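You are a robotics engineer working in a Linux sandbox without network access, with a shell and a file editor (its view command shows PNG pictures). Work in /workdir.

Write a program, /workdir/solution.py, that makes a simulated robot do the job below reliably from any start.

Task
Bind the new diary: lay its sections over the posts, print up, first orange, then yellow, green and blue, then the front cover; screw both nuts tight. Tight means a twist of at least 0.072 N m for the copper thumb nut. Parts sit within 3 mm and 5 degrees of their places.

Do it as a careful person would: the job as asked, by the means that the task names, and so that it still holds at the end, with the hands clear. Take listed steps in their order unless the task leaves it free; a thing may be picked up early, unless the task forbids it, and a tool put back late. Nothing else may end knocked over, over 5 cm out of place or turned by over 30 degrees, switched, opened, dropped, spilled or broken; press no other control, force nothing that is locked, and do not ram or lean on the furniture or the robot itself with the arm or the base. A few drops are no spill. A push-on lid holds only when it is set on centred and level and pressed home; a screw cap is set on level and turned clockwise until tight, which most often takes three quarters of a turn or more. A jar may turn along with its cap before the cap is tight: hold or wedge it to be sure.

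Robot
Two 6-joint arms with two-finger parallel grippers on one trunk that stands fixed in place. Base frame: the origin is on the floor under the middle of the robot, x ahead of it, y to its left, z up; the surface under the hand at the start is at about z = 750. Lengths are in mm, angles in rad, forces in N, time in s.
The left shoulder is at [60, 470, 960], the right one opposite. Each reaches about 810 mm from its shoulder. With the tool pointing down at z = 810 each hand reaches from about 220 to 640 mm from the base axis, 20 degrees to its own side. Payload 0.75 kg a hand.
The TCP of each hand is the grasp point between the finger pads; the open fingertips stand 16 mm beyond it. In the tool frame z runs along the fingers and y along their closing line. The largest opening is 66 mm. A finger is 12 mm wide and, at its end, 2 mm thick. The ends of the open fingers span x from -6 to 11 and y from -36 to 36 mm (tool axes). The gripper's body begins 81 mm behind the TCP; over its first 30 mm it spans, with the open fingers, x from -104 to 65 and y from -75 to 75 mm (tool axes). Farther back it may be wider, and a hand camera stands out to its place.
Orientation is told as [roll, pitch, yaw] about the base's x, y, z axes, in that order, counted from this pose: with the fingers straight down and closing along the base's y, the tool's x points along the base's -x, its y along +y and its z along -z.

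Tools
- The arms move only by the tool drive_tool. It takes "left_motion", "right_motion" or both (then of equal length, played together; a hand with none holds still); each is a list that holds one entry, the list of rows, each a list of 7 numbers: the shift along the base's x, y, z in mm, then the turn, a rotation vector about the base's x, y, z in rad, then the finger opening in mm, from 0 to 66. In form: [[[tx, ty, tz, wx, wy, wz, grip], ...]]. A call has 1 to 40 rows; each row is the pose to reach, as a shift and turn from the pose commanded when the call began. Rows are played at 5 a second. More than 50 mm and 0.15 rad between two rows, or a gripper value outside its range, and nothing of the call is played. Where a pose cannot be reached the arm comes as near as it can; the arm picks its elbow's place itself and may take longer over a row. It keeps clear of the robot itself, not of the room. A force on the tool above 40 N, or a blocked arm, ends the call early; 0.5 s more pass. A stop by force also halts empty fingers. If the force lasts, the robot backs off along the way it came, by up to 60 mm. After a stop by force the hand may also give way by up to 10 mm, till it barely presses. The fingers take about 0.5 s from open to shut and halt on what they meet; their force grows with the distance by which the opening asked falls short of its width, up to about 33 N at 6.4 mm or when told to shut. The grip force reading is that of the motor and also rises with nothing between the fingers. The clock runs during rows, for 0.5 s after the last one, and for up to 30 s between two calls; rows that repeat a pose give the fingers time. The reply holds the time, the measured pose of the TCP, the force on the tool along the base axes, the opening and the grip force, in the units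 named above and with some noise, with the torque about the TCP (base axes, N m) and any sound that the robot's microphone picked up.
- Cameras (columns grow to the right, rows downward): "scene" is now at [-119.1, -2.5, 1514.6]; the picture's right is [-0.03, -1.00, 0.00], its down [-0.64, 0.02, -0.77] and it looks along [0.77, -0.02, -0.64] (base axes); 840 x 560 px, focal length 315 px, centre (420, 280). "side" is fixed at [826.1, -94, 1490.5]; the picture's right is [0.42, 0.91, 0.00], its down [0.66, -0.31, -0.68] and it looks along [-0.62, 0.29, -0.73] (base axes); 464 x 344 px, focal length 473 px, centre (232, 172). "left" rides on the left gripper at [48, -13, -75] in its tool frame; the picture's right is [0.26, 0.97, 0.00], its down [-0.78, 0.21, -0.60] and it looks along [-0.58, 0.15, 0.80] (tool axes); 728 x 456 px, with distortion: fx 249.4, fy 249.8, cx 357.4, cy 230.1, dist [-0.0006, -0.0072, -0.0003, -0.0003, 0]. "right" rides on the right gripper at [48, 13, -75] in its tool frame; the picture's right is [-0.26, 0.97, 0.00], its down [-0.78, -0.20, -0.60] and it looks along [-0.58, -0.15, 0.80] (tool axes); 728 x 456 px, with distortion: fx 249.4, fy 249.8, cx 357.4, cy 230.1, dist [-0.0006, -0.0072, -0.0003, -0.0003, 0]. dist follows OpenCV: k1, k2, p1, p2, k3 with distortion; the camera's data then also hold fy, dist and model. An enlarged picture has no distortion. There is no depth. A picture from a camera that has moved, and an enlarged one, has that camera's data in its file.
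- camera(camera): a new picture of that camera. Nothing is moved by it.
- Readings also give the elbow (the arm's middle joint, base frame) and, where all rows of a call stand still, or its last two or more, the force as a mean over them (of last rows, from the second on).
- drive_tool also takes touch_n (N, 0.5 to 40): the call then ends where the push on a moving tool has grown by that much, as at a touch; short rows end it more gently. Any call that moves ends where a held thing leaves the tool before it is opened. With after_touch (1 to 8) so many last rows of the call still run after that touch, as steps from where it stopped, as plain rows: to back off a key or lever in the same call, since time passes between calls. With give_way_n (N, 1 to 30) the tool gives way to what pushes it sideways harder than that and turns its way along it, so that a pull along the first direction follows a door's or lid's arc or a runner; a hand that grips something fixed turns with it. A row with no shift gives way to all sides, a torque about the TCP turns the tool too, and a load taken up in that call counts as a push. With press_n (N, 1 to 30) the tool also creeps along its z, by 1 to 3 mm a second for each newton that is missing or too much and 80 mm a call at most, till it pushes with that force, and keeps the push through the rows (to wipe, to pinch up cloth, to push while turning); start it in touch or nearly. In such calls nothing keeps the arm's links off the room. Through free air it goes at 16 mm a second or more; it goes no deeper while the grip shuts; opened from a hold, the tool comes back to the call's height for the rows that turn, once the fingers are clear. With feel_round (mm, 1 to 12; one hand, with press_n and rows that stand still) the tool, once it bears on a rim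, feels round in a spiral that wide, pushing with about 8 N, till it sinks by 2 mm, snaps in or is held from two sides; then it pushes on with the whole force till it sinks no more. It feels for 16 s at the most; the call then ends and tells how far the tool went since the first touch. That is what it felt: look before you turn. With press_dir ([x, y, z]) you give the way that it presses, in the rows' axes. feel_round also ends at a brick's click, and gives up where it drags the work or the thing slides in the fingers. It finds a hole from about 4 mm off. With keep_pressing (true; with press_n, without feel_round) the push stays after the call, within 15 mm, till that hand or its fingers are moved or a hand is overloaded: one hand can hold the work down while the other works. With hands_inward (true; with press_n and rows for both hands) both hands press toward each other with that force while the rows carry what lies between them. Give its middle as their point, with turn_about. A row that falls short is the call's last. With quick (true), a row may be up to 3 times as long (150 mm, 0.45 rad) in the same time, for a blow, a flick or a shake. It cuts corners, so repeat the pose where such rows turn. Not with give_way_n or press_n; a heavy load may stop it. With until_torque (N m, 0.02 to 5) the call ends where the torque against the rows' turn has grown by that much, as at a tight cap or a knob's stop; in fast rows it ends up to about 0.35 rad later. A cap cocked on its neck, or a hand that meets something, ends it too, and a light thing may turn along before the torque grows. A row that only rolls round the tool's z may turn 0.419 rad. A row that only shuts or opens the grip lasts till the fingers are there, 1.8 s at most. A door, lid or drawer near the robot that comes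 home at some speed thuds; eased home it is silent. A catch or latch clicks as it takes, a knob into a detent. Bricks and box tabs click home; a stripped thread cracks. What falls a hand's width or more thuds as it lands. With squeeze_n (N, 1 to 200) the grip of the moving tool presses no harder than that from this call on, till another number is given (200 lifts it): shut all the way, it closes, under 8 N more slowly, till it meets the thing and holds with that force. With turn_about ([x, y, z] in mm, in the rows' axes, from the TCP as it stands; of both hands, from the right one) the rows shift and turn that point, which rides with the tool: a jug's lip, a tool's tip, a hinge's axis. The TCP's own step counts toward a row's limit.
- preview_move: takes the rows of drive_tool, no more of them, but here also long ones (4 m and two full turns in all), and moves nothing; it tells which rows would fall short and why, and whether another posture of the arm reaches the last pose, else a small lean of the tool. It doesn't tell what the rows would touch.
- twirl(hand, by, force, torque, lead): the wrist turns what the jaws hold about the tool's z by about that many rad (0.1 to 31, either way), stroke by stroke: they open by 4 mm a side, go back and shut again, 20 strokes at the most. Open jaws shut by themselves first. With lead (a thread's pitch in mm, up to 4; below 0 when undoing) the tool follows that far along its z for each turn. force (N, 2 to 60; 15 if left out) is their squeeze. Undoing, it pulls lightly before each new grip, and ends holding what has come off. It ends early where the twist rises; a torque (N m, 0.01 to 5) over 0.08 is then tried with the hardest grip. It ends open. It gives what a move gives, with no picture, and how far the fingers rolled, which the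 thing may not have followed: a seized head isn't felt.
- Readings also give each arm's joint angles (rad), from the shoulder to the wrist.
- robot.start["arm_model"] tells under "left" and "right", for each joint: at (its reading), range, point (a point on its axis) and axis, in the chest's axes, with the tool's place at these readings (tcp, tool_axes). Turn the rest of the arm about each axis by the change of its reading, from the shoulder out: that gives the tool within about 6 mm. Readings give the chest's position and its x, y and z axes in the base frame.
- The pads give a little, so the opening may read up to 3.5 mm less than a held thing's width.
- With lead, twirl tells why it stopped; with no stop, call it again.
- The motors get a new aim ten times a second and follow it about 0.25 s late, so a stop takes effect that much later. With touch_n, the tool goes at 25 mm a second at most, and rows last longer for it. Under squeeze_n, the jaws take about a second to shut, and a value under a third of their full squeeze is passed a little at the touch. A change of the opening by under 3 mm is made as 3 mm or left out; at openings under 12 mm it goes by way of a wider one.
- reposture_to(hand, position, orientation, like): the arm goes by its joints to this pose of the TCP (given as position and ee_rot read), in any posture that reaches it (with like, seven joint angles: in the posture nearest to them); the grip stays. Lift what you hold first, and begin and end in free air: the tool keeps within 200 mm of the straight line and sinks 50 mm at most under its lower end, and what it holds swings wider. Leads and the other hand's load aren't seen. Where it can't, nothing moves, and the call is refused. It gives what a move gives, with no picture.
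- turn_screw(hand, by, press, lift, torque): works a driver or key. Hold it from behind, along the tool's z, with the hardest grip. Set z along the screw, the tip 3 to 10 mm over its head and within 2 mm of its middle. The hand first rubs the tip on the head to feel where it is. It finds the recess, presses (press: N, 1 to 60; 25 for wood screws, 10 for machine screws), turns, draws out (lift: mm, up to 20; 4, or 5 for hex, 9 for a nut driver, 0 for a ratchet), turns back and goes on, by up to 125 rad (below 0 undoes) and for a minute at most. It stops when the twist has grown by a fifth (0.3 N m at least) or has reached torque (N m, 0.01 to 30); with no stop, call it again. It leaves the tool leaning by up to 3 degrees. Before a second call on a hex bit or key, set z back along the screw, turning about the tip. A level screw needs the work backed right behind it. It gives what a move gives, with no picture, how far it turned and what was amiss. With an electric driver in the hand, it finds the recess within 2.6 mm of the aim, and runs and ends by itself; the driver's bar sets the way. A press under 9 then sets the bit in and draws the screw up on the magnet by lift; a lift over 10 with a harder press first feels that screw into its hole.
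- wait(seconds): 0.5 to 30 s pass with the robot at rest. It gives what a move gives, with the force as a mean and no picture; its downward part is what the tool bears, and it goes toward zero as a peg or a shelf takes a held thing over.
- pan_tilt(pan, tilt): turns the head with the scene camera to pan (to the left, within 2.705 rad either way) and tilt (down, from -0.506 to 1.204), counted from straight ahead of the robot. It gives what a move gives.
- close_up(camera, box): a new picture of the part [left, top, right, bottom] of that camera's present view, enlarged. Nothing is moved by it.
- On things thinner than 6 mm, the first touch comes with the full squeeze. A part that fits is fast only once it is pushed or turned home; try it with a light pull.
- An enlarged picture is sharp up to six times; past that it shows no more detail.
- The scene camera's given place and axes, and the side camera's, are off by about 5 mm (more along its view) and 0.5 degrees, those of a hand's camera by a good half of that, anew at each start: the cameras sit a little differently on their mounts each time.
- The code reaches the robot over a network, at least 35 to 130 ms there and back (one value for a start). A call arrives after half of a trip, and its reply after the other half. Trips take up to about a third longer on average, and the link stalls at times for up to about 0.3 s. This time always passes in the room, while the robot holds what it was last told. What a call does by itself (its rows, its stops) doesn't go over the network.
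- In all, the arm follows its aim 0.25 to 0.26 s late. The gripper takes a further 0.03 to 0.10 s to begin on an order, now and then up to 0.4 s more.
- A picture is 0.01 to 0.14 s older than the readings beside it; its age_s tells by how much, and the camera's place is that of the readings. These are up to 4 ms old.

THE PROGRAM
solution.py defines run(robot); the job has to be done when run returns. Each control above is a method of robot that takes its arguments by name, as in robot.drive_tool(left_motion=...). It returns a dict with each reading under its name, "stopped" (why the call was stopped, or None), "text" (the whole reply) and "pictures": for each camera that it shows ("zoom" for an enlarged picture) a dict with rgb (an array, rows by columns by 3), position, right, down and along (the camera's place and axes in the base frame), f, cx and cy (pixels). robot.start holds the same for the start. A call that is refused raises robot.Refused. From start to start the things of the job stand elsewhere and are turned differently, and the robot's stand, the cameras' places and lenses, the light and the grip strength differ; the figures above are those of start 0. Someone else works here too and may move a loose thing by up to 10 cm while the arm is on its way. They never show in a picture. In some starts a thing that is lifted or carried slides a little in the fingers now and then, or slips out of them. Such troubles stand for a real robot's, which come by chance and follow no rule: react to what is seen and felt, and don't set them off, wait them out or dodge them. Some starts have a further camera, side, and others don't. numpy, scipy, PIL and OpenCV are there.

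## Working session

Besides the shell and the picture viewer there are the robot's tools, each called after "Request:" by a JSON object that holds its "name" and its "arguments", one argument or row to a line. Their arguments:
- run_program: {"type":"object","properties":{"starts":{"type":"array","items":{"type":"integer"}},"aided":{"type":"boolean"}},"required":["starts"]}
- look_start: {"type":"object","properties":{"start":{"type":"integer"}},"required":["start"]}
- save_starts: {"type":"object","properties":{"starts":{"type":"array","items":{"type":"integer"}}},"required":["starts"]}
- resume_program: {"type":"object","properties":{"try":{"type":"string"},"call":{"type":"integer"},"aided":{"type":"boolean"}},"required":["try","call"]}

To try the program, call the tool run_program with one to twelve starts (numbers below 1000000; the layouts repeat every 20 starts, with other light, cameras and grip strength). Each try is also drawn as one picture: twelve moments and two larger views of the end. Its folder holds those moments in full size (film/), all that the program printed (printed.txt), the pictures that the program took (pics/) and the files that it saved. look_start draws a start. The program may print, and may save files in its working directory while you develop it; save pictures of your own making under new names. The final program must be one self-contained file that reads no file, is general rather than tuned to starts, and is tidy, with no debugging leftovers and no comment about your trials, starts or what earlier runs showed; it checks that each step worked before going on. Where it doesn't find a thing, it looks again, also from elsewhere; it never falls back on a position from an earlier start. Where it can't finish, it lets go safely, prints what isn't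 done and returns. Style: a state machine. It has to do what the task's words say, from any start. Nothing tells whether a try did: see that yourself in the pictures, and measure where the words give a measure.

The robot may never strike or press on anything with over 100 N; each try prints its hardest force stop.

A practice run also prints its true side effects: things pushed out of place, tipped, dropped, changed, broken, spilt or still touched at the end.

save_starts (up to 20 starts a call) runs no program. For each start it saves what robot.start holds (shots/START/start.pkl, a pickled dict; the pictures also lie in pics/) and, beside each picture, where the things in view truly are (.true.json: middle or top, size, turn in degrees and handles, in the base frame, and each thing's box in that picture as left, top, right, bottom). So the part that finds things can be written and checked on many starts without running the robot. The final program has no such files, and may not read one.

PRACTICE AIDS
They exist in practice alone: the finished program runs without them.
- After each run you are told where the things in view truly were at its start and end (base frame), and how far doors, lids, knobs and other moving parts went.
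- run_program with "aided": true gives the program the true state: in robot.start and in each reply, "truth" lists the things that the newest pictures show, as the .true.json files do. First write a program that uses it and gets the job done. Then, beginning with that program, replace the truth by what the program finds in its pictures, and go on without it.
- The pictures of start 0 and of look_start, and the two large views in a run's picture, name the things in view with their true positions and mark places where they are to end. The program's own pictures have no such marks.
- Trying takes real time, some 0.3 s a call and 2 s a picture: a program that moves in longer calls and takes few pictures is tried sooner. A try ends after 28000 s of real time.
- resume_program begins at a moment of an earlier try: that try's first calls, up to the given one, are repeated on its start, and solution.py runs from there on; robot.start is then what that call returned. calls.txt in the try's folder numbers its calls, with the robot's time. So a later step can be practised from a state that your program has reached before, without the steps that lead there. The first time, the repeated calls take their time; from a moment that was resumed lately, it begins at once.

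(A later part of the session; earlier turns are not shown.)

View /workdir/tmp/m.png

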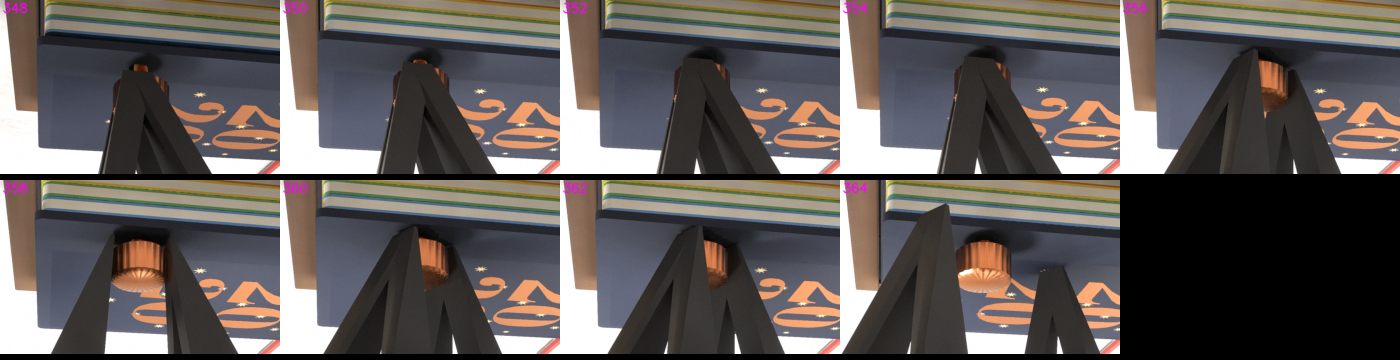

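```bash
cd /workdir && ls && ls runs && wc -l src/*.py && cat src/a_kin.py src/b_arm.py
```

```text
__pycache__
pics
runs
shots
solution.py
src
start0
tmp
tools
002_start1
003_start0
004_start0
005_start0
005_start8
006_start0
007_start0
008_start11
009_start11
010_start0
010_start1
010_start17
011_start0
012_start11
012_start2
012_start5
013_start11
014_start11
015_start11
015_start2
016_start11
017_start2
018_start2
019_start2
020_start2
021_start2
  126 src/a_kin.py
  164 src/b_arm.py
  269 src/c_cam.py
   90 src/d_shapes.py
  186 src/e_rig.py
  216 src/f_job.py
   97 src/x_debug.py
   15 src/x_util.py
 1163 total
from enum import Enum, auto

import cv2
import numpy as np
from scipy.optimize import least_squares, linear_sum_assignment
from scipy.spatial import ConvexHull
from scipy.spatial.transform import Rotation

X, Y, Z = np.eye(3)
OCTAHEDRON = np.r_[np.eye(3), -np.eye(3)]
TOOL_DOWN = np.diag([-1.0, 1.0, -1.0])


# ---------------------------------------------------------------- geometry

def unit(v):
    v = np.asarray(v, float)
    return v / np.linalg.norm(v, axis=-1, keepdims=True)


def rot(vector):
    return cv2.Rodrigues(np.asarray(vector, float))[0]


def rotvec(matrix):
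    return Rotation.from_matrix(matrix).as_rotvec()


class Pose:
    """A rigid frame: the columns of R are its axes, p is its origin."""

    def __init__(self, R=None, p=None):
        self.R = np.eye(3) if R is None else np.array(R, float)
        self.p = np.zeros(3) if p is None else np.array(p, float)

    def __matmul__(self, other):
        return Pose(self.R @ other.R, self.R @ other.p + self.p)

    def __call__(self, points):
        return np.asarray(points, float) @ self.R.T + self.p

    def inv(self):
        return Pose(self.R.T, -self.R.T @ self.p)

    def shifted(self, shift):
        return Pose(self.R, self.p + shift)

    def advanced(self, distance):
        return self.shifted(distance * self.R[:, 2])

    def turned(self, vector, about=None):
        about = self.p if about is None else np.asarray(about, float)
        turn = rot(vector)
        return Pose(turn @ self.R, about + turn @ (self.p - about))

    def step_to(self, other):
        return np.r_[other.p - self.p, rotvec(other.R @ self.R.T)]

    def stepped(self, step):
        return Pose(rot(step[3:6]) @ self.R, self.p + step[:3])


def frame(y, z, p):
    z = unit(z)
    x = unit(np.cross(y, z))
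    return Pose(np.c_[x, np.cross(z, x), z], p)


# ---------------------------------------------------------------- arms

class Kinematics:
    """Forward and inverse kinematics from the arm model that the robot reports."""

    def __init__(self, model, chest):
        self.at = np.array(model["at"])
        self.low, self.high = np.array(model["range"]).T
        self.points = chest(model["point"])
        self.axes = np.array(model["axis"]) @ chest.R.T
        self.joints = [i for i in range(7) if self.high[i] > self.low[i]]
        axes = model["tool_axes"]
        self.tool = chest @ frame(axes[1], axes[2], model["tcp"])
        self.shoulder = self.points[1]
        self.hand_length = np.linalg.norm(self.tool.p - self.points[5])

    def chain(self, q):
        link, points, axes = Pose(), self.points.copy(), np.zeros((7, 3))
        for i in self.joints:
            points[i], axes[i] = link(self.points[i]), link.R @ unit(self.axes[i])
            link = link.turned(axes[i] * (q[i] - self.at[i]), points[i])
        return link @ self.tool, points, axes

    def forward(self, q):
        return self.chain(q)[0]

    def jacobian(self, q):
        pose, points, axes = self.chain(q)
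        return pose, np.c_[np.cross(axes, pose.p - points), axes].T

    def inverse(self, goal, seed, margin=0.05):
        """Joint angles near the seed that reach the goal, or None."""
        q = np.array(seed, float)
        weight = np.array([1, 1, 1, 200, 200, 200.0])
        for _ in range(80):
            pose, jacobian = self.jacobian(q)
            error = pose.step_to(goal) * weight
            if np.linalg.norm(error) < 0.02:
                return q
            jacobian = jacobian * weight[:, None]
            step = jacobian.T @ np.linalg.solve(jacobian @ jacobian.T + 25 * np.eye(6), error)
            q += step * min(1.0, 0.3 / np.abs(step).max())
            q[self.joints] = np.clip(q, self.low + margin, self.high - margin)[self.joints]
        return None

    def load(self, q):
        """Rough torque of the arm's own weight about each joint, in N m."""
        tool, points, axes = self.chain(q)
        torque = np.zeros(7)
        for last, mass, centre in ((1, 0.8, (points[1] + points[3]) / 2), (3, 0.7, (points[3] + points[5]) / 2),
                                   (6, 0.8, tool([-10, 0, -120]))):
            arm = (centre - points)[:last + 1] / 1000
            torque[:last + 1] += 9.81 * mass * (arm[:, 0] * axes[:last + 1, 1] - arm[:, 1] * axes[:last + 1, 0])
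        return torque

    def stretch(self, pose):
        """Distance from the shoulder to the wrist with the tool at this pose."""
        return np.linalg.norm(pose.advanced(-self.hand_length).p - self.shoulder)


class Trouble(Exception):
    """A step did not work out."""


class Arm:
    """One arm, driven to true poses: calibration, sag and joint friction are allowed for."""

    SAG = np.array([0, 2.9, 0, 2.8, 12, 10, 0]) * 1e-3        # rad per N m
    STICTION = np.array([4, 8.5, 0, 5.5, 2, 2, 3.5]) * 1e-3   # rad that a command leads a moving joint

    def __init__(self, rig, side):
        self.rig, self.side = rig, side
        start = rig.robot.start
        chest = Pose(np.array(start["chest axes"]).T, start["chest position"])
        self.kin = Kinematics(start["arm_model"][side], chest)
        self.offsets, self.flex, self.hand = np.zeros(7), np.zeros(7), Pose()
        self.given_mount = self.mount = None
        self.grip = 66.0
        self.cargo = np.zeros((0, 3))
        self.aim, self.wish, self.in_step = self.read_pose, self.joints, False
        self.push, self.extra = np.zeros(7), np.zeros(7)

    def read(self, name):
        return np.array(self.rig.reading[f"{self.side}_{name}"], float)

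    @property
    def gap(self):
        return float(self.read("finger_gap"))

    @property
    def read_pose(self):
        turn = Rotation.from_euler("xyz", self.read("ee_rot")).as_matrix()
        return Pose(turn @ TOOL_DOWN, self.read("position"))

    def joints_at(self, read_pose):
        coarse = self.read("joint angles")
        fine = self.kin.inverse(read_pose, coarse, -0.1)
        return coarse if fine is None else fine

    @property
    def joints(self):
        return self.joints_at(self.read_pose)

    def true_pose(self, q):
        return self.kin.forward(q + self.offsets + self.flex * self.kin.load(q)) @ self.hand

    @property
    def pose(self):
        return self.true_pose(self.joints)

    @property
    def goal(self):
        return self.true_pose(self.wish)

    def solve(self, goal, seed=None):
        """Joint readings at which the tool truly stands at the goal, or None."""
        seed = self.wish if seed is None else seed
        q = self.kin.inverse(goal @ self.hand.inv(), seed + self.offsets, 0.06)
        return None if q is None else q - self.offsets - self.flex * self.kin.load(q)

    def require(self, goal, seed=None):
        q = self.solve(goal, seed)
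        if q is None:
            raise Trouble(f"the {self.side} arm does not reach")
        return q

    def command(self, q):
        """The pose to ask for so that the joints arrive at q."""
        self.push = np.clip(self.push + (q - self.wish) / 0.002, -1, 1)
        self.wish = q
        return self.kin.forward(np.clip(q - self.SAG * self.kin.load(q) + self.STICTION * self.push + self.extra,
                                        self.kin.low, self.kin.high))

    def follow(self, path, grips=None, **options):
        """Drive through the joint positions, one to a row."""
        grips = [self.grip] * len(path) if grips is None else grips
        for first in range(0, len(path), 40):
            poses = [self.command(q) for q in path[first:first + 40]]
            rows = [[*map(float, self.aim.step_to(pose)), float(grip)] for pose, grip in zip(poses, grips[first:])]
            reply = self.rig.call("drive_tool", **{f"{self.side}_motion": [rows]}, **options)
            self.aim, self.grip = poses[-1], rows[-1][-1]
            if reply["stopped"]:
                self.lose_step()
                raise Trouble(f"the {self.side} arm was stopped: {reply['stopped']}")
            if "out of reach" in reply["text"]:
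                self.lose_step()

    def lose_step(self):
        """After a move that ended by itself the commanded pose can only be estimated."""
        self.wish, self.push, self.extra, self.in_step = self.joints, np.zeros(7), np.zeros(7), False
        self.aim = self.command(self.wish)

    def regain_step(self):
        """In free air, an absolute command makes the commanded pose known again."""
        if not self.in_step:
            self.aim = self.command(self.wish)
            self.rig.call("reposture_to", hand=self.side, position=self.aim.p.tolist(), like=self.wish.tolist(),
                          orientation=Rotation.from_matrix(self.aim.R @ TOOL_DOWN).as_euler("xyz").tolist())
            self.in_step = True

    def trace(self, poses, grips=None, **options):
        path = [self.wish]
        for pose in poses:
            path.append(self.require(pose, path[-1]))
        self.follow(path[1:], grips, **options)

    def move(self, *goals, speed=15.0, **options):
        """Straight lines through the goals; the speed is in mm a row."""
        poses = [self.goal]
        for goal in goals:
            start, step = poses[-1], poses[-1].step_to(goal)
            count = int(max(np.linalg.norm(step[:3]), 200 * np.linalg.norm(step[3:])) / speed) + 1
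            poses += [start.stepped(step * (i + 1) / count) for i in range(count)]
        self.trace(poses[1:], **options)

    def swing(self, end, floor):
        """A free move in joint space, raised at the shoulder so that hand and cargo stay above the floor."""
        self.regain_step()
        self.extra[:] = 0
        path = self.wish + np.linspace(0, 1, 41)[:, None] * (end - self.wish)
        hull = np.vstack([HAND_HULL, self.cargo])
        lowest = np.array([self.true_pose(q)(hull)[:, 2].min() for q in path])
        lack = np.maximum(np.linspace(min(floor, lowest[0]), min(floor, lowest[-1]), 41) - lowest, 0)
        bump = np.sin(np.linspace(0, np.pi, 41))
        radius = np.array([np.linalg.norm((self.kin.forward(q).p - self.kin.shoulder)[:2]) for q in path])
        path[:, 1] -= bump * np.max(lack[1:-1] / bump[1:-1] / np.maximum(radius[1:-1], 200))
        poses = [self.kin.forward(q) for q in path]
        steps = np.array([a.step_to(b) for a, b in zip(poses, poses[1:])])
        effort = np.max([np.linalg.norm(steps[:, :3], axis=1) / 24, np.linalg.norm(steps[:, 3:], axis=1) / 0.08,
                         np.abs(np.diff(path, axis=0)).max(1) / 0.1], axis=0)
        effort = np.r_[0, np.cumsum(effort + 1e-6)]
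        count = int(effort[-1]) + 3
        times = effort[-1] * (1 - np.cos(np.pi * np.arange(1, count + 1) / count)) / 2
        self.follow(np.stack([np.interp(times, effort, joint) for joint in path.T], axis=1))

    def nudge(self, shift, point=(0, 0, 0)):
        """Shift a tool point a little with the three big joints alone, which answer most evenly."""
        q, big = self.joints, [0, 1, 3]
        _, centres, axes = self.kin.chain(q)
        change = np.zeros(7)
        change[big] = np.linalg.solve(np.cross(axes, self.pose(point) - centres)[big].T, shift)
        self.extra += self.wish - q - 0.2 * change
        self.wish = q
        self.follow([q + change])

    def settle(self, target, point=(0, 0, 0), tolerance=0.7, weights=(1, 1, 1), tries=10):
        """Nudge until the tool point is at the target; returns what is left."""
        for remaining in range(tries, -1, -1):
            error = target - self.pose(point)
            miss = np.linalg.norm(error * weights)
            if miss < tolerance * (1 if remaining > tries // 3 else 1.5) or not remaining:
                return miss
            self.nudge(error * min(1.0, 4 / np.linalg.norm(error)), point)

    def set_grip(self, opening, rows=3, **options):
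        self.follow([self.wish] * rows, [opening] * rows, **options)

    def bodies(self):
        """The hand and the forearm, as things that hide others."""
        joints = self.kin.chain(self.joints)[1]
        forearm = Solid((joints[[3, 5], None] + 35 * OCTAHEDRON).reshape(-1, 3), "black", False)
        return [(hand_solids(self.gap), self.pose), ([forearm], Pose())]
```

```bash
cd /workdir && cat src/c_cam.py src/d_shapes.py
```

```text
# ---------------------------------------------------------------- pictures

GAMMA = 2.2


def ramp(values, low, high):
    return np.clip((values - low) / (high - low), 0, 1)


def sample(image, pixels):
    grid = np.asarray(pixels, np.float32)
    flat = cv2.remap(image, grid.reshape(-1, grid.shape[-2], 2), None, cv2.INTER_LINEAR,
                     borderMode=cv2.BORDER_REPLICATE)
    return flat.reshape(grid.shape[:-1] + image.shape[2:])


def colour_cast(rgb):
    """The tint of a camera, taken from the bright, nearly grey parts of a picture."""
    pixels = rgb[::3, ::3].reshape(-1, 3).astype(float)
    pixels = pixels[(pixels.max(1) < 248) & (pixels.min(1) > 0.7 * pixels.max(1))]
    if len(pixels) < 100:
        return np.ones(3)
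    bright = np.median(pixels[pixels.min(1) >= 0.7 * np.percentile(pixels.min(1), 97)], axis=0)
    return bright / bright.mean()


class View:
    """A picture with its pinhole camera; `pose` has x right, y down and z along the view."""

    def __init__(self, picture, cast, scale=1.0):
        self.f, self.centre = scale * picture["f"], scale * np.array([picture["cx"], picture["cy"]]) - 0.5
        self.pose = frame(picture["down"], picture["along"], picture["position"])
        self.rgb = cv2.resize(np.ascontiguousarray(picture["rgb"], np.uint8), None, fx=scale, fy=scale,
                              interpolation=cv2.INTER_AREA)
        self.size = np.array(self.rgb.shape[1::-1])
        self.light = cv2.GaussianBlur((self.rgb / np.float32(255)) ** GAMMA, (0, 0), 0.7)
        smooth = cv2.GaussianBlur(self.rgb / cast.astype(np.float32), (0, 0), 0.8)
        self.hue, self.chroma, value = cv2.split(cv2.cvtColor(smooth, cv2.COLOR_RGB2HSV))
        self.value = value / max(np.percentile(value[::4, ::4], 95), 120)
        self.masks = {}

    def project(self, points):
        local = self.pose.inv()(points)
        return self.centre + self.f * local[..., :2] / np.maximum(local[..., 2:], 1e-3)

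    def shows(self, pixels, border=4):
        return np.all((pixels > border) & (pixels < self.size - 1 - border), axis=-1)

    def rays(self, pixels):
        flat = (np.asarray(pixels, float) - self.centre) / self.f
        return unit(np.concatenate([flat, np.ones_like(flat[..., :1])], -1) @ self.pose.R.T)

    def on_level(self, pixels, height):
        rays = self.rays(pixels)
        return self.pose.p + rays * (height - self.pose.p[2]) / rays[..., 2:]

    def mask(self, colour, blur=0.0):
        """How much each pixel looks like the named colour, from 0 to 1."""
        if (colour, blur) not in self.masks:
            if blur:
                mask = cv2.GaussianBlur(self.mask(colour), (0, 0), blur)
            else:
                (hue, sure, out), chroma, value = PALETTE[colour]
                mask = ramp(np.abs((self.hue - hue + 180) % 360 - 180), out, sure)
                for channel, (a, b, c, d) in ((self.chroma, chroma), (self.value, value)):
                    mask = mask * ramp(channel, a, b) * ramp(channel, d, c)
            self.masks[colour, blur] = mask.astype(np.float32)
        return self.masks[colour, blur]


# Hue (middle, sure within, out beyond), then saturation and brightness (from, full, full, to).
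PALETTE = {
    "white": ((0, 181, 182), (-1, 0, 0.2, 0.33), (0.35, 0.55, 8, 9)),
    "orange": ((24, 9, 15), (0.5, 0.66, 1, 2), (0.12, 0.22, 8, 9)),
    "yellow": ((53, 10, 17), (0.35, 0.55, 1, 2), (0.12, 0.22, 8, 9)),
    "green": ((115, 32, 45), (0.18, 0.3, 1, 2), (0.12, 0.22, 8, 9)),
    "blue": ((211, 10, 18), (0.3, 0.45, 1, 2), (0.2, 0.32, 8, 9)),
    "navy": ((235, 25, 70), (0.08, 0.2, 1, 2), (-1, 0, 0.38, 0.5)),
    "brown": ((20, 16, 30), (0.14, 0.26, 0.6, 0.75), (-1, 0, 0.6, 0.85)),
    "wood": ((30, 10, 18), (0.3, 0.45, 0.75, 0.9), (-1, 0, 0.8, 1.0)),
    "copper": ((20, 12, 20), (0.25, 0.42, 1, 2), (0.1, 0.2, 8, 9)),
    "black": ((0, 181, 182), (-1, 0, 0.45, 0.7), (-1, 0, 0.28, 0.42)),
}


# ---------------------------------------------------------------- fitting shapes to pictures

class Solid:
    """A convex piece of one colour; only traced pieces give edges to fit, all of them hide others."""

    def __init__(self, corners, colour, traced=True):
        self.corners, self.colour, self.traced = np.array(corners, float), colour, traced
        hull = ConvexHull(self.corners)
        self.faces = hull.equations
        self.planes = np.unique(self.faces.round(6), axis=0)
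        self.edges = np.array([(a, b, *np.delete(hull.simplices[a], k))
                               for a in range(len(self.faces)) for k, b in enumerate(hull.neighbors[a]) if a < b])

    def distance(self, eye, rays):
        """How far each ray travels before it meets the piece."""
        slope = rays @ self.planes[:, :3].T
        slope[np.abs(slope) < 1e-9] = 1e-9
        reach = -(self.planes[:, :3] @ eye + self.planes[:, 3]) / slope
        enter, leave = np.where(slope < 0, reach, 0).max(1), np.where(slope > 0, reach, np.inf).min(1)
        return np.where((enter < leave) & (enter > 0), enter, np.inf)

    def silhouette(self, eye):
        """Close points along the outline seen from the eye, with their tangents and inward normals."""
        facing = self.faces[:, :3] @ eye + self.faces[:, 3] > 0
        rows = [np.zeros((0, 9))]
        for _, _, i, j in self.edges[facing[self.edges[:, 0]] != facing[self.edges[:, 1]]]:
            a, b = self.corners[i], self.corners[j]
            length = np.linalg.norm(b - a)
            inward = unit(np.cross(a - eye, b - a))
            inward *= np.sign(inward @ (self.corners.mean(0) - a))
            trim = min(3.0, 0.15 * length)
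            along = np.arange(trim, length - trim, 0.25)[:, None] / length
            rows.append(np.c_[a + along * (b - a), np.tile(np.r_[(b - a) / length, inward], (len(along), 1))])
        return np.split(np.vstack(rows), 3, axis=1)


def first_hit(view, pixels, bodies):
    """Distance and colour of the nearest modelled piece behind each pixel."""
    rays = view.rays(pixels)
    nearest, colours = np.full(len(rays), np.inf), np.full(len(rays), "", "U8")
    for solids, pose in bodies:
        eye, local = pose.inv()(view.pose.p), rays @ pose.R
        for solid in solids:
            distance = solid.distance(eye, local)
            colours[distance < nearest] = solid.colour
            nearest = np.minimum(nearest, distance)
    return nearest, colours


class Outline:
    """The colour borders that a body at a given pose shows in one view."""

    def __init__(self, view, solids, pose, others, spacing):
        self.view = view
        rows, colours = [np.zeros((0, 7))], []
        for solid in (s for s in solids if s.traced):
            points, tangents, inward = solid.silhouette(pose.inv()(view.pose.p))
            pixels = view.project(pose(points))
            run = view.project(pose(points + 0.25 * tangents)) - pixels
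            length = np.linalg.norm(run, axis=1) * view.shows(pixels)
            keep = np.diff(np.cumsum(length) // spacing, prepend=0) > 0
            normals = unit(run[keep] @ [[0, 1], [-1, 0]])
            side = view.project(pose(points[keep] + 0.25 * inward[keep])) - pixels[keep]
            normals *= np.sign(np.sum(normals * side, axis=1, keepdims=True))
            rows.append(np.c_[points[keep], pixels[keep], normals])
            colours += [solid.colour] * keep.sum()
        points, pixels, normals = np.split(np.vstack(rows), [3, 5], axis=1)
        colours, bodies = np.array(colours, "U8"), [(solids, pose), *others]
        reach = np.linalg.norm(pose(points) - view.pose.p, axis=1)
        (_, inner), (depth, edge), (_, near), (_, far) = (
            first_hit(view, pixels + step * normals, bodies) for step in (2.5, 0.2, -0.2, -2.5))
        keep = (inner == colours) & (edge == colours) & (depth > reach - 4) & (near != colours) & (far != colours)
        self.points, self.normals, self.colours = points[keep], normals[keep], colours[keep]
        self.plain = (near == far)[keep]

    def slopes(self, pose):
        """Pixels of inward movement of each point for a small step of the body."""
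        world = pose(self.points)
        here = self.view.project(world)
        shift = np.stack([np.sum((self.view.project(world + 0.01 * axis) - here) * self.normals, axis=1) / 0.01
                          for axis in (X, Y, Z)], axis=1)
        return np.c_[shift, np.cross(world - pose.p, shift)]

    def lookup(self, pixels, blur=0.0):
        """Each point's own colour mask at pixels[..., point, :]."""
        values = np.zeros(pixels.shape[:-1], np.float32)
        for colour in set(self.colours):
            own = self.colours == colour
            values[..., own] = sample(self.view.mask(colour, blur), pixels[..., own, :])
        return values

    def contrast(self, turns, shifts, scale):
        """Summed colour step across the outline, for each of many poses."""
        pixels = self.view.project(self.points @ turns.transpose(0, 2, 1) + shifts[:, None])
        step = scale * self.normals
        return (self.lookup(pixels + step, 0.6 * scale) - self.lookup(pixels - step, 0.6 * scale)).sum(1)

    def measure(self, pose, width):
        """Inward offset of the picture's edge from each point, and how clear that edge is."""
        if not len(self.points):
            return np.zeros(0), np.zeros(0)
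        offsets = np.arange(-width - 2, width + 2.1, 0.5)
        pixels = self.view.project(pose(self.points)) + offsets[:, None, None] * self.normals
        light, mask = sample(self.view.light, pixels), self.lookup(pixels)
        light *= 255 / GAMMA * (light.mean(0) + 0.004) ** (1 / GAMMA - 1)
        slope = np.linalg.norm(light[6:-2] - light[2:-6], axis=-1)
        step, offsets = np.maximum(mask[8:] - mask[:-8], 0), offsets[4:-4]
        peaks = (slope[1:-1] >= slope[:-2]) & (slope[1:-1] > slope[2:])
        merit = peaks * np.sqrt(slope[1:-1]) * step[1:-1] / (1 + (offsets[1:-1, None] / width) ** 2)
        best, each = merit.argmax(0) + 1, np.arange(len(self.points))
        a, b, c = slope[best - 1, each], slope[best, each], slope[best + 1, each]
        fine = np.clip(0.25 * (c - a) / np.maximum(2 * b - a - c, 1e-3), -0.5, 0.5)
        return offsets[best] + fine, (merit.max(0) > 0) * ramp(step[best, each], 0.08, 0.4) * ramp(b, 4, 16)


def spread(shift, turn, lever=(0, 0, 0), axes=np.eye(3)):
    """Covariance of a pose: shifts in mm, and turns in degrees about a point `lever` short of the origin."""
    modes = np.zeros((6, 6))
    modes[:3, :3] = (axes * shift).T
    modes[3:, 3:] = (axes * np.radians(turn)).T
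    modes[3:, :3] = np.cross(modes[3:, 3:], lever)
    return modes.T @ modes + np.diag([1e-4] * 3 + [1e-8] * 3)


class Fit:
    """The pose of a body that best explains its edges in the views, near a guess with a known spread."""

    def __init__(self, views, solids, guess, prior, others=(), spacing=5.0):
        self.views, self.solids, self.others, self.spacing = views, solids, others, spacing
        self.guess, self.stiffness = guess, np.linalg.inv(prior)
        self.pose, self.quality, self.support, self.covariance = guess, 0.0, 0.0, prior
        results = [self.refine(pose) for pose in self.search(prior)]
        if results:
            _, self.pose, self.quality, self.support, self.covariance = max(results, key=lambda r: r[0])

    def outlines(self, pose, thinning=1.0):
        return [Outline(view, self.solids, pose, self.others, self.spacing * thinning) for view in self.views]

    def search(self, prior):
        """Coarse to fine random search on blurred colour masks; returns the best few distinct poses."""
        random = np.random.default_rng(0)
        outlines = self.outlines(self.guess)
        thinning = max(1.0, sum(len(o.points) for o in outlines) / 160)
        slopes = np.vstack([o.slopes(self.guess) for o in outlines])
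        if len(slopes) < 6:
            return []
        metric = slopes.T @ slopes / len(slopes)
        roam = np.sqrt(np.trace(metric @ prior))
        kept, scatter = np.zeros((1, 6)), 1.5 * prior
        for scale in [s for s in (12.0, 8.0, 5.0, 5.0, 3.0, 3.0, 2.0) if s < max(0.6 * roam, 2.5)]:
            steps = np.vstack([kept, kept[random.integers(len(kept), size=1800)]
                               + random.standard_normal((1800, 6)) @ np.linalg.cholesky(scatter).T])
            turns = Rotation.from_rotvec(steps[:, 3:]).as_matrix() @ self.guess.R
            outlines = self.outlines(self.guess.stepped(kept[0]), thinning)
            score = sum(o.contrast(turns, self.guess.p + steps[:, :3], scale) for o in outlines)
            score = score / max(sum(len(o.points) for o in outlines), 1)
            steps = steps[np.argsort(0.002 * np.sum(steps @ self.stiffness * steps, axis=1) - score)]
            kept = []
            while len(steps) and len(kept) < 16:
                kept.append(steps[0])
                apart = steps - steps[0]
                steps = steps[np.sum(apart @ metric * apart, axis=1) > (0.8 * scale) ** 2]
            kept, scatter = np.array(kept), np.linalg.inv(4 * self.stiffness + 8 * metric / scale ** 2)
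        return [self.guess.stepped(step) for step in kept[:2]]

    def refine(self, pose):
        """Robust least squares on the edges, to a fraction of a pixel."""
        for width in (5.0, 3.0, 2.5):
            outlines = self.outlines(pose)
            slopes = np.vstack([o.slopes(pose) for o in outlines])
            offsets, clear = np.hstack([o.measure(pose, width) for o in outlines])
            trust = clear * np.where(np.hstack([o.plain for o in outlines]), 1.0, 0.3)
            away, step = self.guess.step_to(pose), np.zeros(6)
            for tolerance in (width, 1.5, 1.0, 0.7, 0.7):
                weight = 0.5 * trust / (1 + ((offsets - slopes @ step) / tolerance) ** 2) ** 2
                normal = slopes.T @ (weight[:, None] * slopes) + self.stiffness
                step = np.linalg.solve(normal, slopes.T @ (weight * offsets) - self.stiffness @ away)
            pose = pose.stepped(step)
        support = np.sum(clear * ramp(np.abs(offsets - slopes @ step), 1.6, 0.8))
        away = self.guess.step_to(pose)
        quality = support / max(len(offsets), 6)
        return quality - 0.002 * away @ self.stiffness @ away, pose, quality, support, np.linalg.inv(normal)


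# ---------------------------------------------------------------- shapes
# Parts and cradle have x towards the head of the page, y towards the spine and z out of the print.

def box(xs, ys, zs, colour, traced=True):
    return Solid([(x, y, z) for x in xs for y in ys for z in zs], colour, traced)


def round_solid(rings, colour, centre=(0, 0), traced=True):
    angles = np.arange(24) * np.pi / 12
    return Solid([(centre[0] + r * np.cos(a), centre[1] + r * np.sin(a), z) for r, z in rings for a in angles],
                 colour, traced)


def finger(gap, side, levels, colour, traced):
    return Solid([(x, side * (gap / 2 + y), z) for z, xs, ys in levels for x in xs for y in ys], colour, traced)


def finger_tips(gap):
    """The ends of the fingers, exact enough to be fitted."""
    tip = [(15.8, (-0.7, 9.4), (0, 1.2)), (-20, (-7.2, 19.1), (0, 8.0))]
    root = [(-19, (-25, 25), (-1, 30)), (-50, (-25, 25), (-1, 30))]
    return [finger(gap, side, levels, "black", levels is tip) for side in (-1, 1) for levels in (tip, root)]


def finger_solids(gap):
    """The fingers with a margin, as things that hide others."""
    levels = [(18, (-2.5, 12.5), (-0.5, 3.5)), (-45, (-16, 30), (-0.5, 17)), (-60, (-20, 32), (-0.5, 32)),
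              (-81, (-20, 30), (-0.5, 34))]
    return [finger(gap, side, pair, "black", False) for side in (-1, 1) for pair in (levels[:2], levels[1:])]


def corners_of(solids):
    return np.vstack([solid.corners for solid in solids])


HAND_BODY = [box(*span, "black", False) for span in (
    ((-25, 35), (-75, 75), (-115, -81)), ((-104, -25), (-24, 24), (-135, -81)),
    ((30, 66), (-30, 30), (-100, -65)), ((-35, 35), (-45, 45), (-230, -115)))]
HAND_HULL = corners_of(HAND_BODY + finger_solids(66))


def hand_solids(gap):
    return finger_solids(gap) + HAND_BODY


# The cradle's origin is the middle of the back cover's upper face.
CRADLE_HEIGHT = 53.0
POSTS = np.array([[-40.0, 42.5, 29.0], [40.0, 42.5, 29.0]])
CRADLE = [
    box((-70, 70), (-51, 33), (0, 0.2), "white"),
    box((-76, 76), (-54.5, 54.5), (-3, 0), "navy", False),
    box((-88.4, 88.4), (55.1, 67), (-53, 0), "brown"),
    box((-76.6, 76.6), (-25, 55.1), (-53, -3), "brown", False),
    *(box((76.6 * s, 88.4 * s), (-64.9, 55.1), (-53, 0), "brown") for s in (-1, 1)),
    *(box((60.5 * s, 76.6 * s), (-64.9, -55.1), (-53, 0), "brown") for s in (-1, 1)),
    *(box((60.5 * s, 76.6 * s), (-55.1, -25), (-53, -3), "brown", False) for s in (-1, 1)),
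    *(round_solid([(2.5, 0), (2.5, 28), (1.5, 29)], "copper", post[:2], False) for post in POSTS),
]

# The sorter's origin is the middle of its foot, with x along the slots and z up.
SLOTS = 38.0 * np.arange(-2, 3)
SORTER = [box((-60, 60), (-90, 90), (0, 8), "wood"),
          *(box((-60, 60), (y + 3.5 * s, y + 8.5 * s), (8, 40), "wood", False) for y in SLOTS for s in (-1, 1))]

# A nut's origin is the middle of its underside.
NUT = [round_solid([(9.9, 0), (9.9, 8.8), (8.2, 10.3), (2, 11)], "copper")]


class Part:
    """A section or the front cover; its origin is its middle."""

    def __init__(self, name, colour, length, width, thickness):
        self.name, self.colour = name, colour
        self.half = x, y, z = np.array([length, width, thickness]) / 2
        self.holes = np.array([[post[0], y - 12, -z] for post in POSTS])
        self.corners = box((-x, x), (-y, y), (-z, z), colour).corners
        if colour == "navy":
            self.solids = [Solid(self.corners, colour)]
        else:
            self.solids = [*(box((-x, x), (-y, y), (s * z, s * (z - 0.7)), colour) for s in (-1, 1)),
                           box((-x, x), (-y, y), (0.7 - z, z - 0.7), "white")]

    def in_slot(self, y):
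        return Pose(np.c_[-X, -Z, -Y], [0, y, 8 + self.half[1]])


PARTS = [*(Part(f"the {colour} section", colour, 148, 105, 5) for colour in ("orange", "yellow", "green", "blue")),
         Part("the front cover", "navy", 152, 109, 3)]
```

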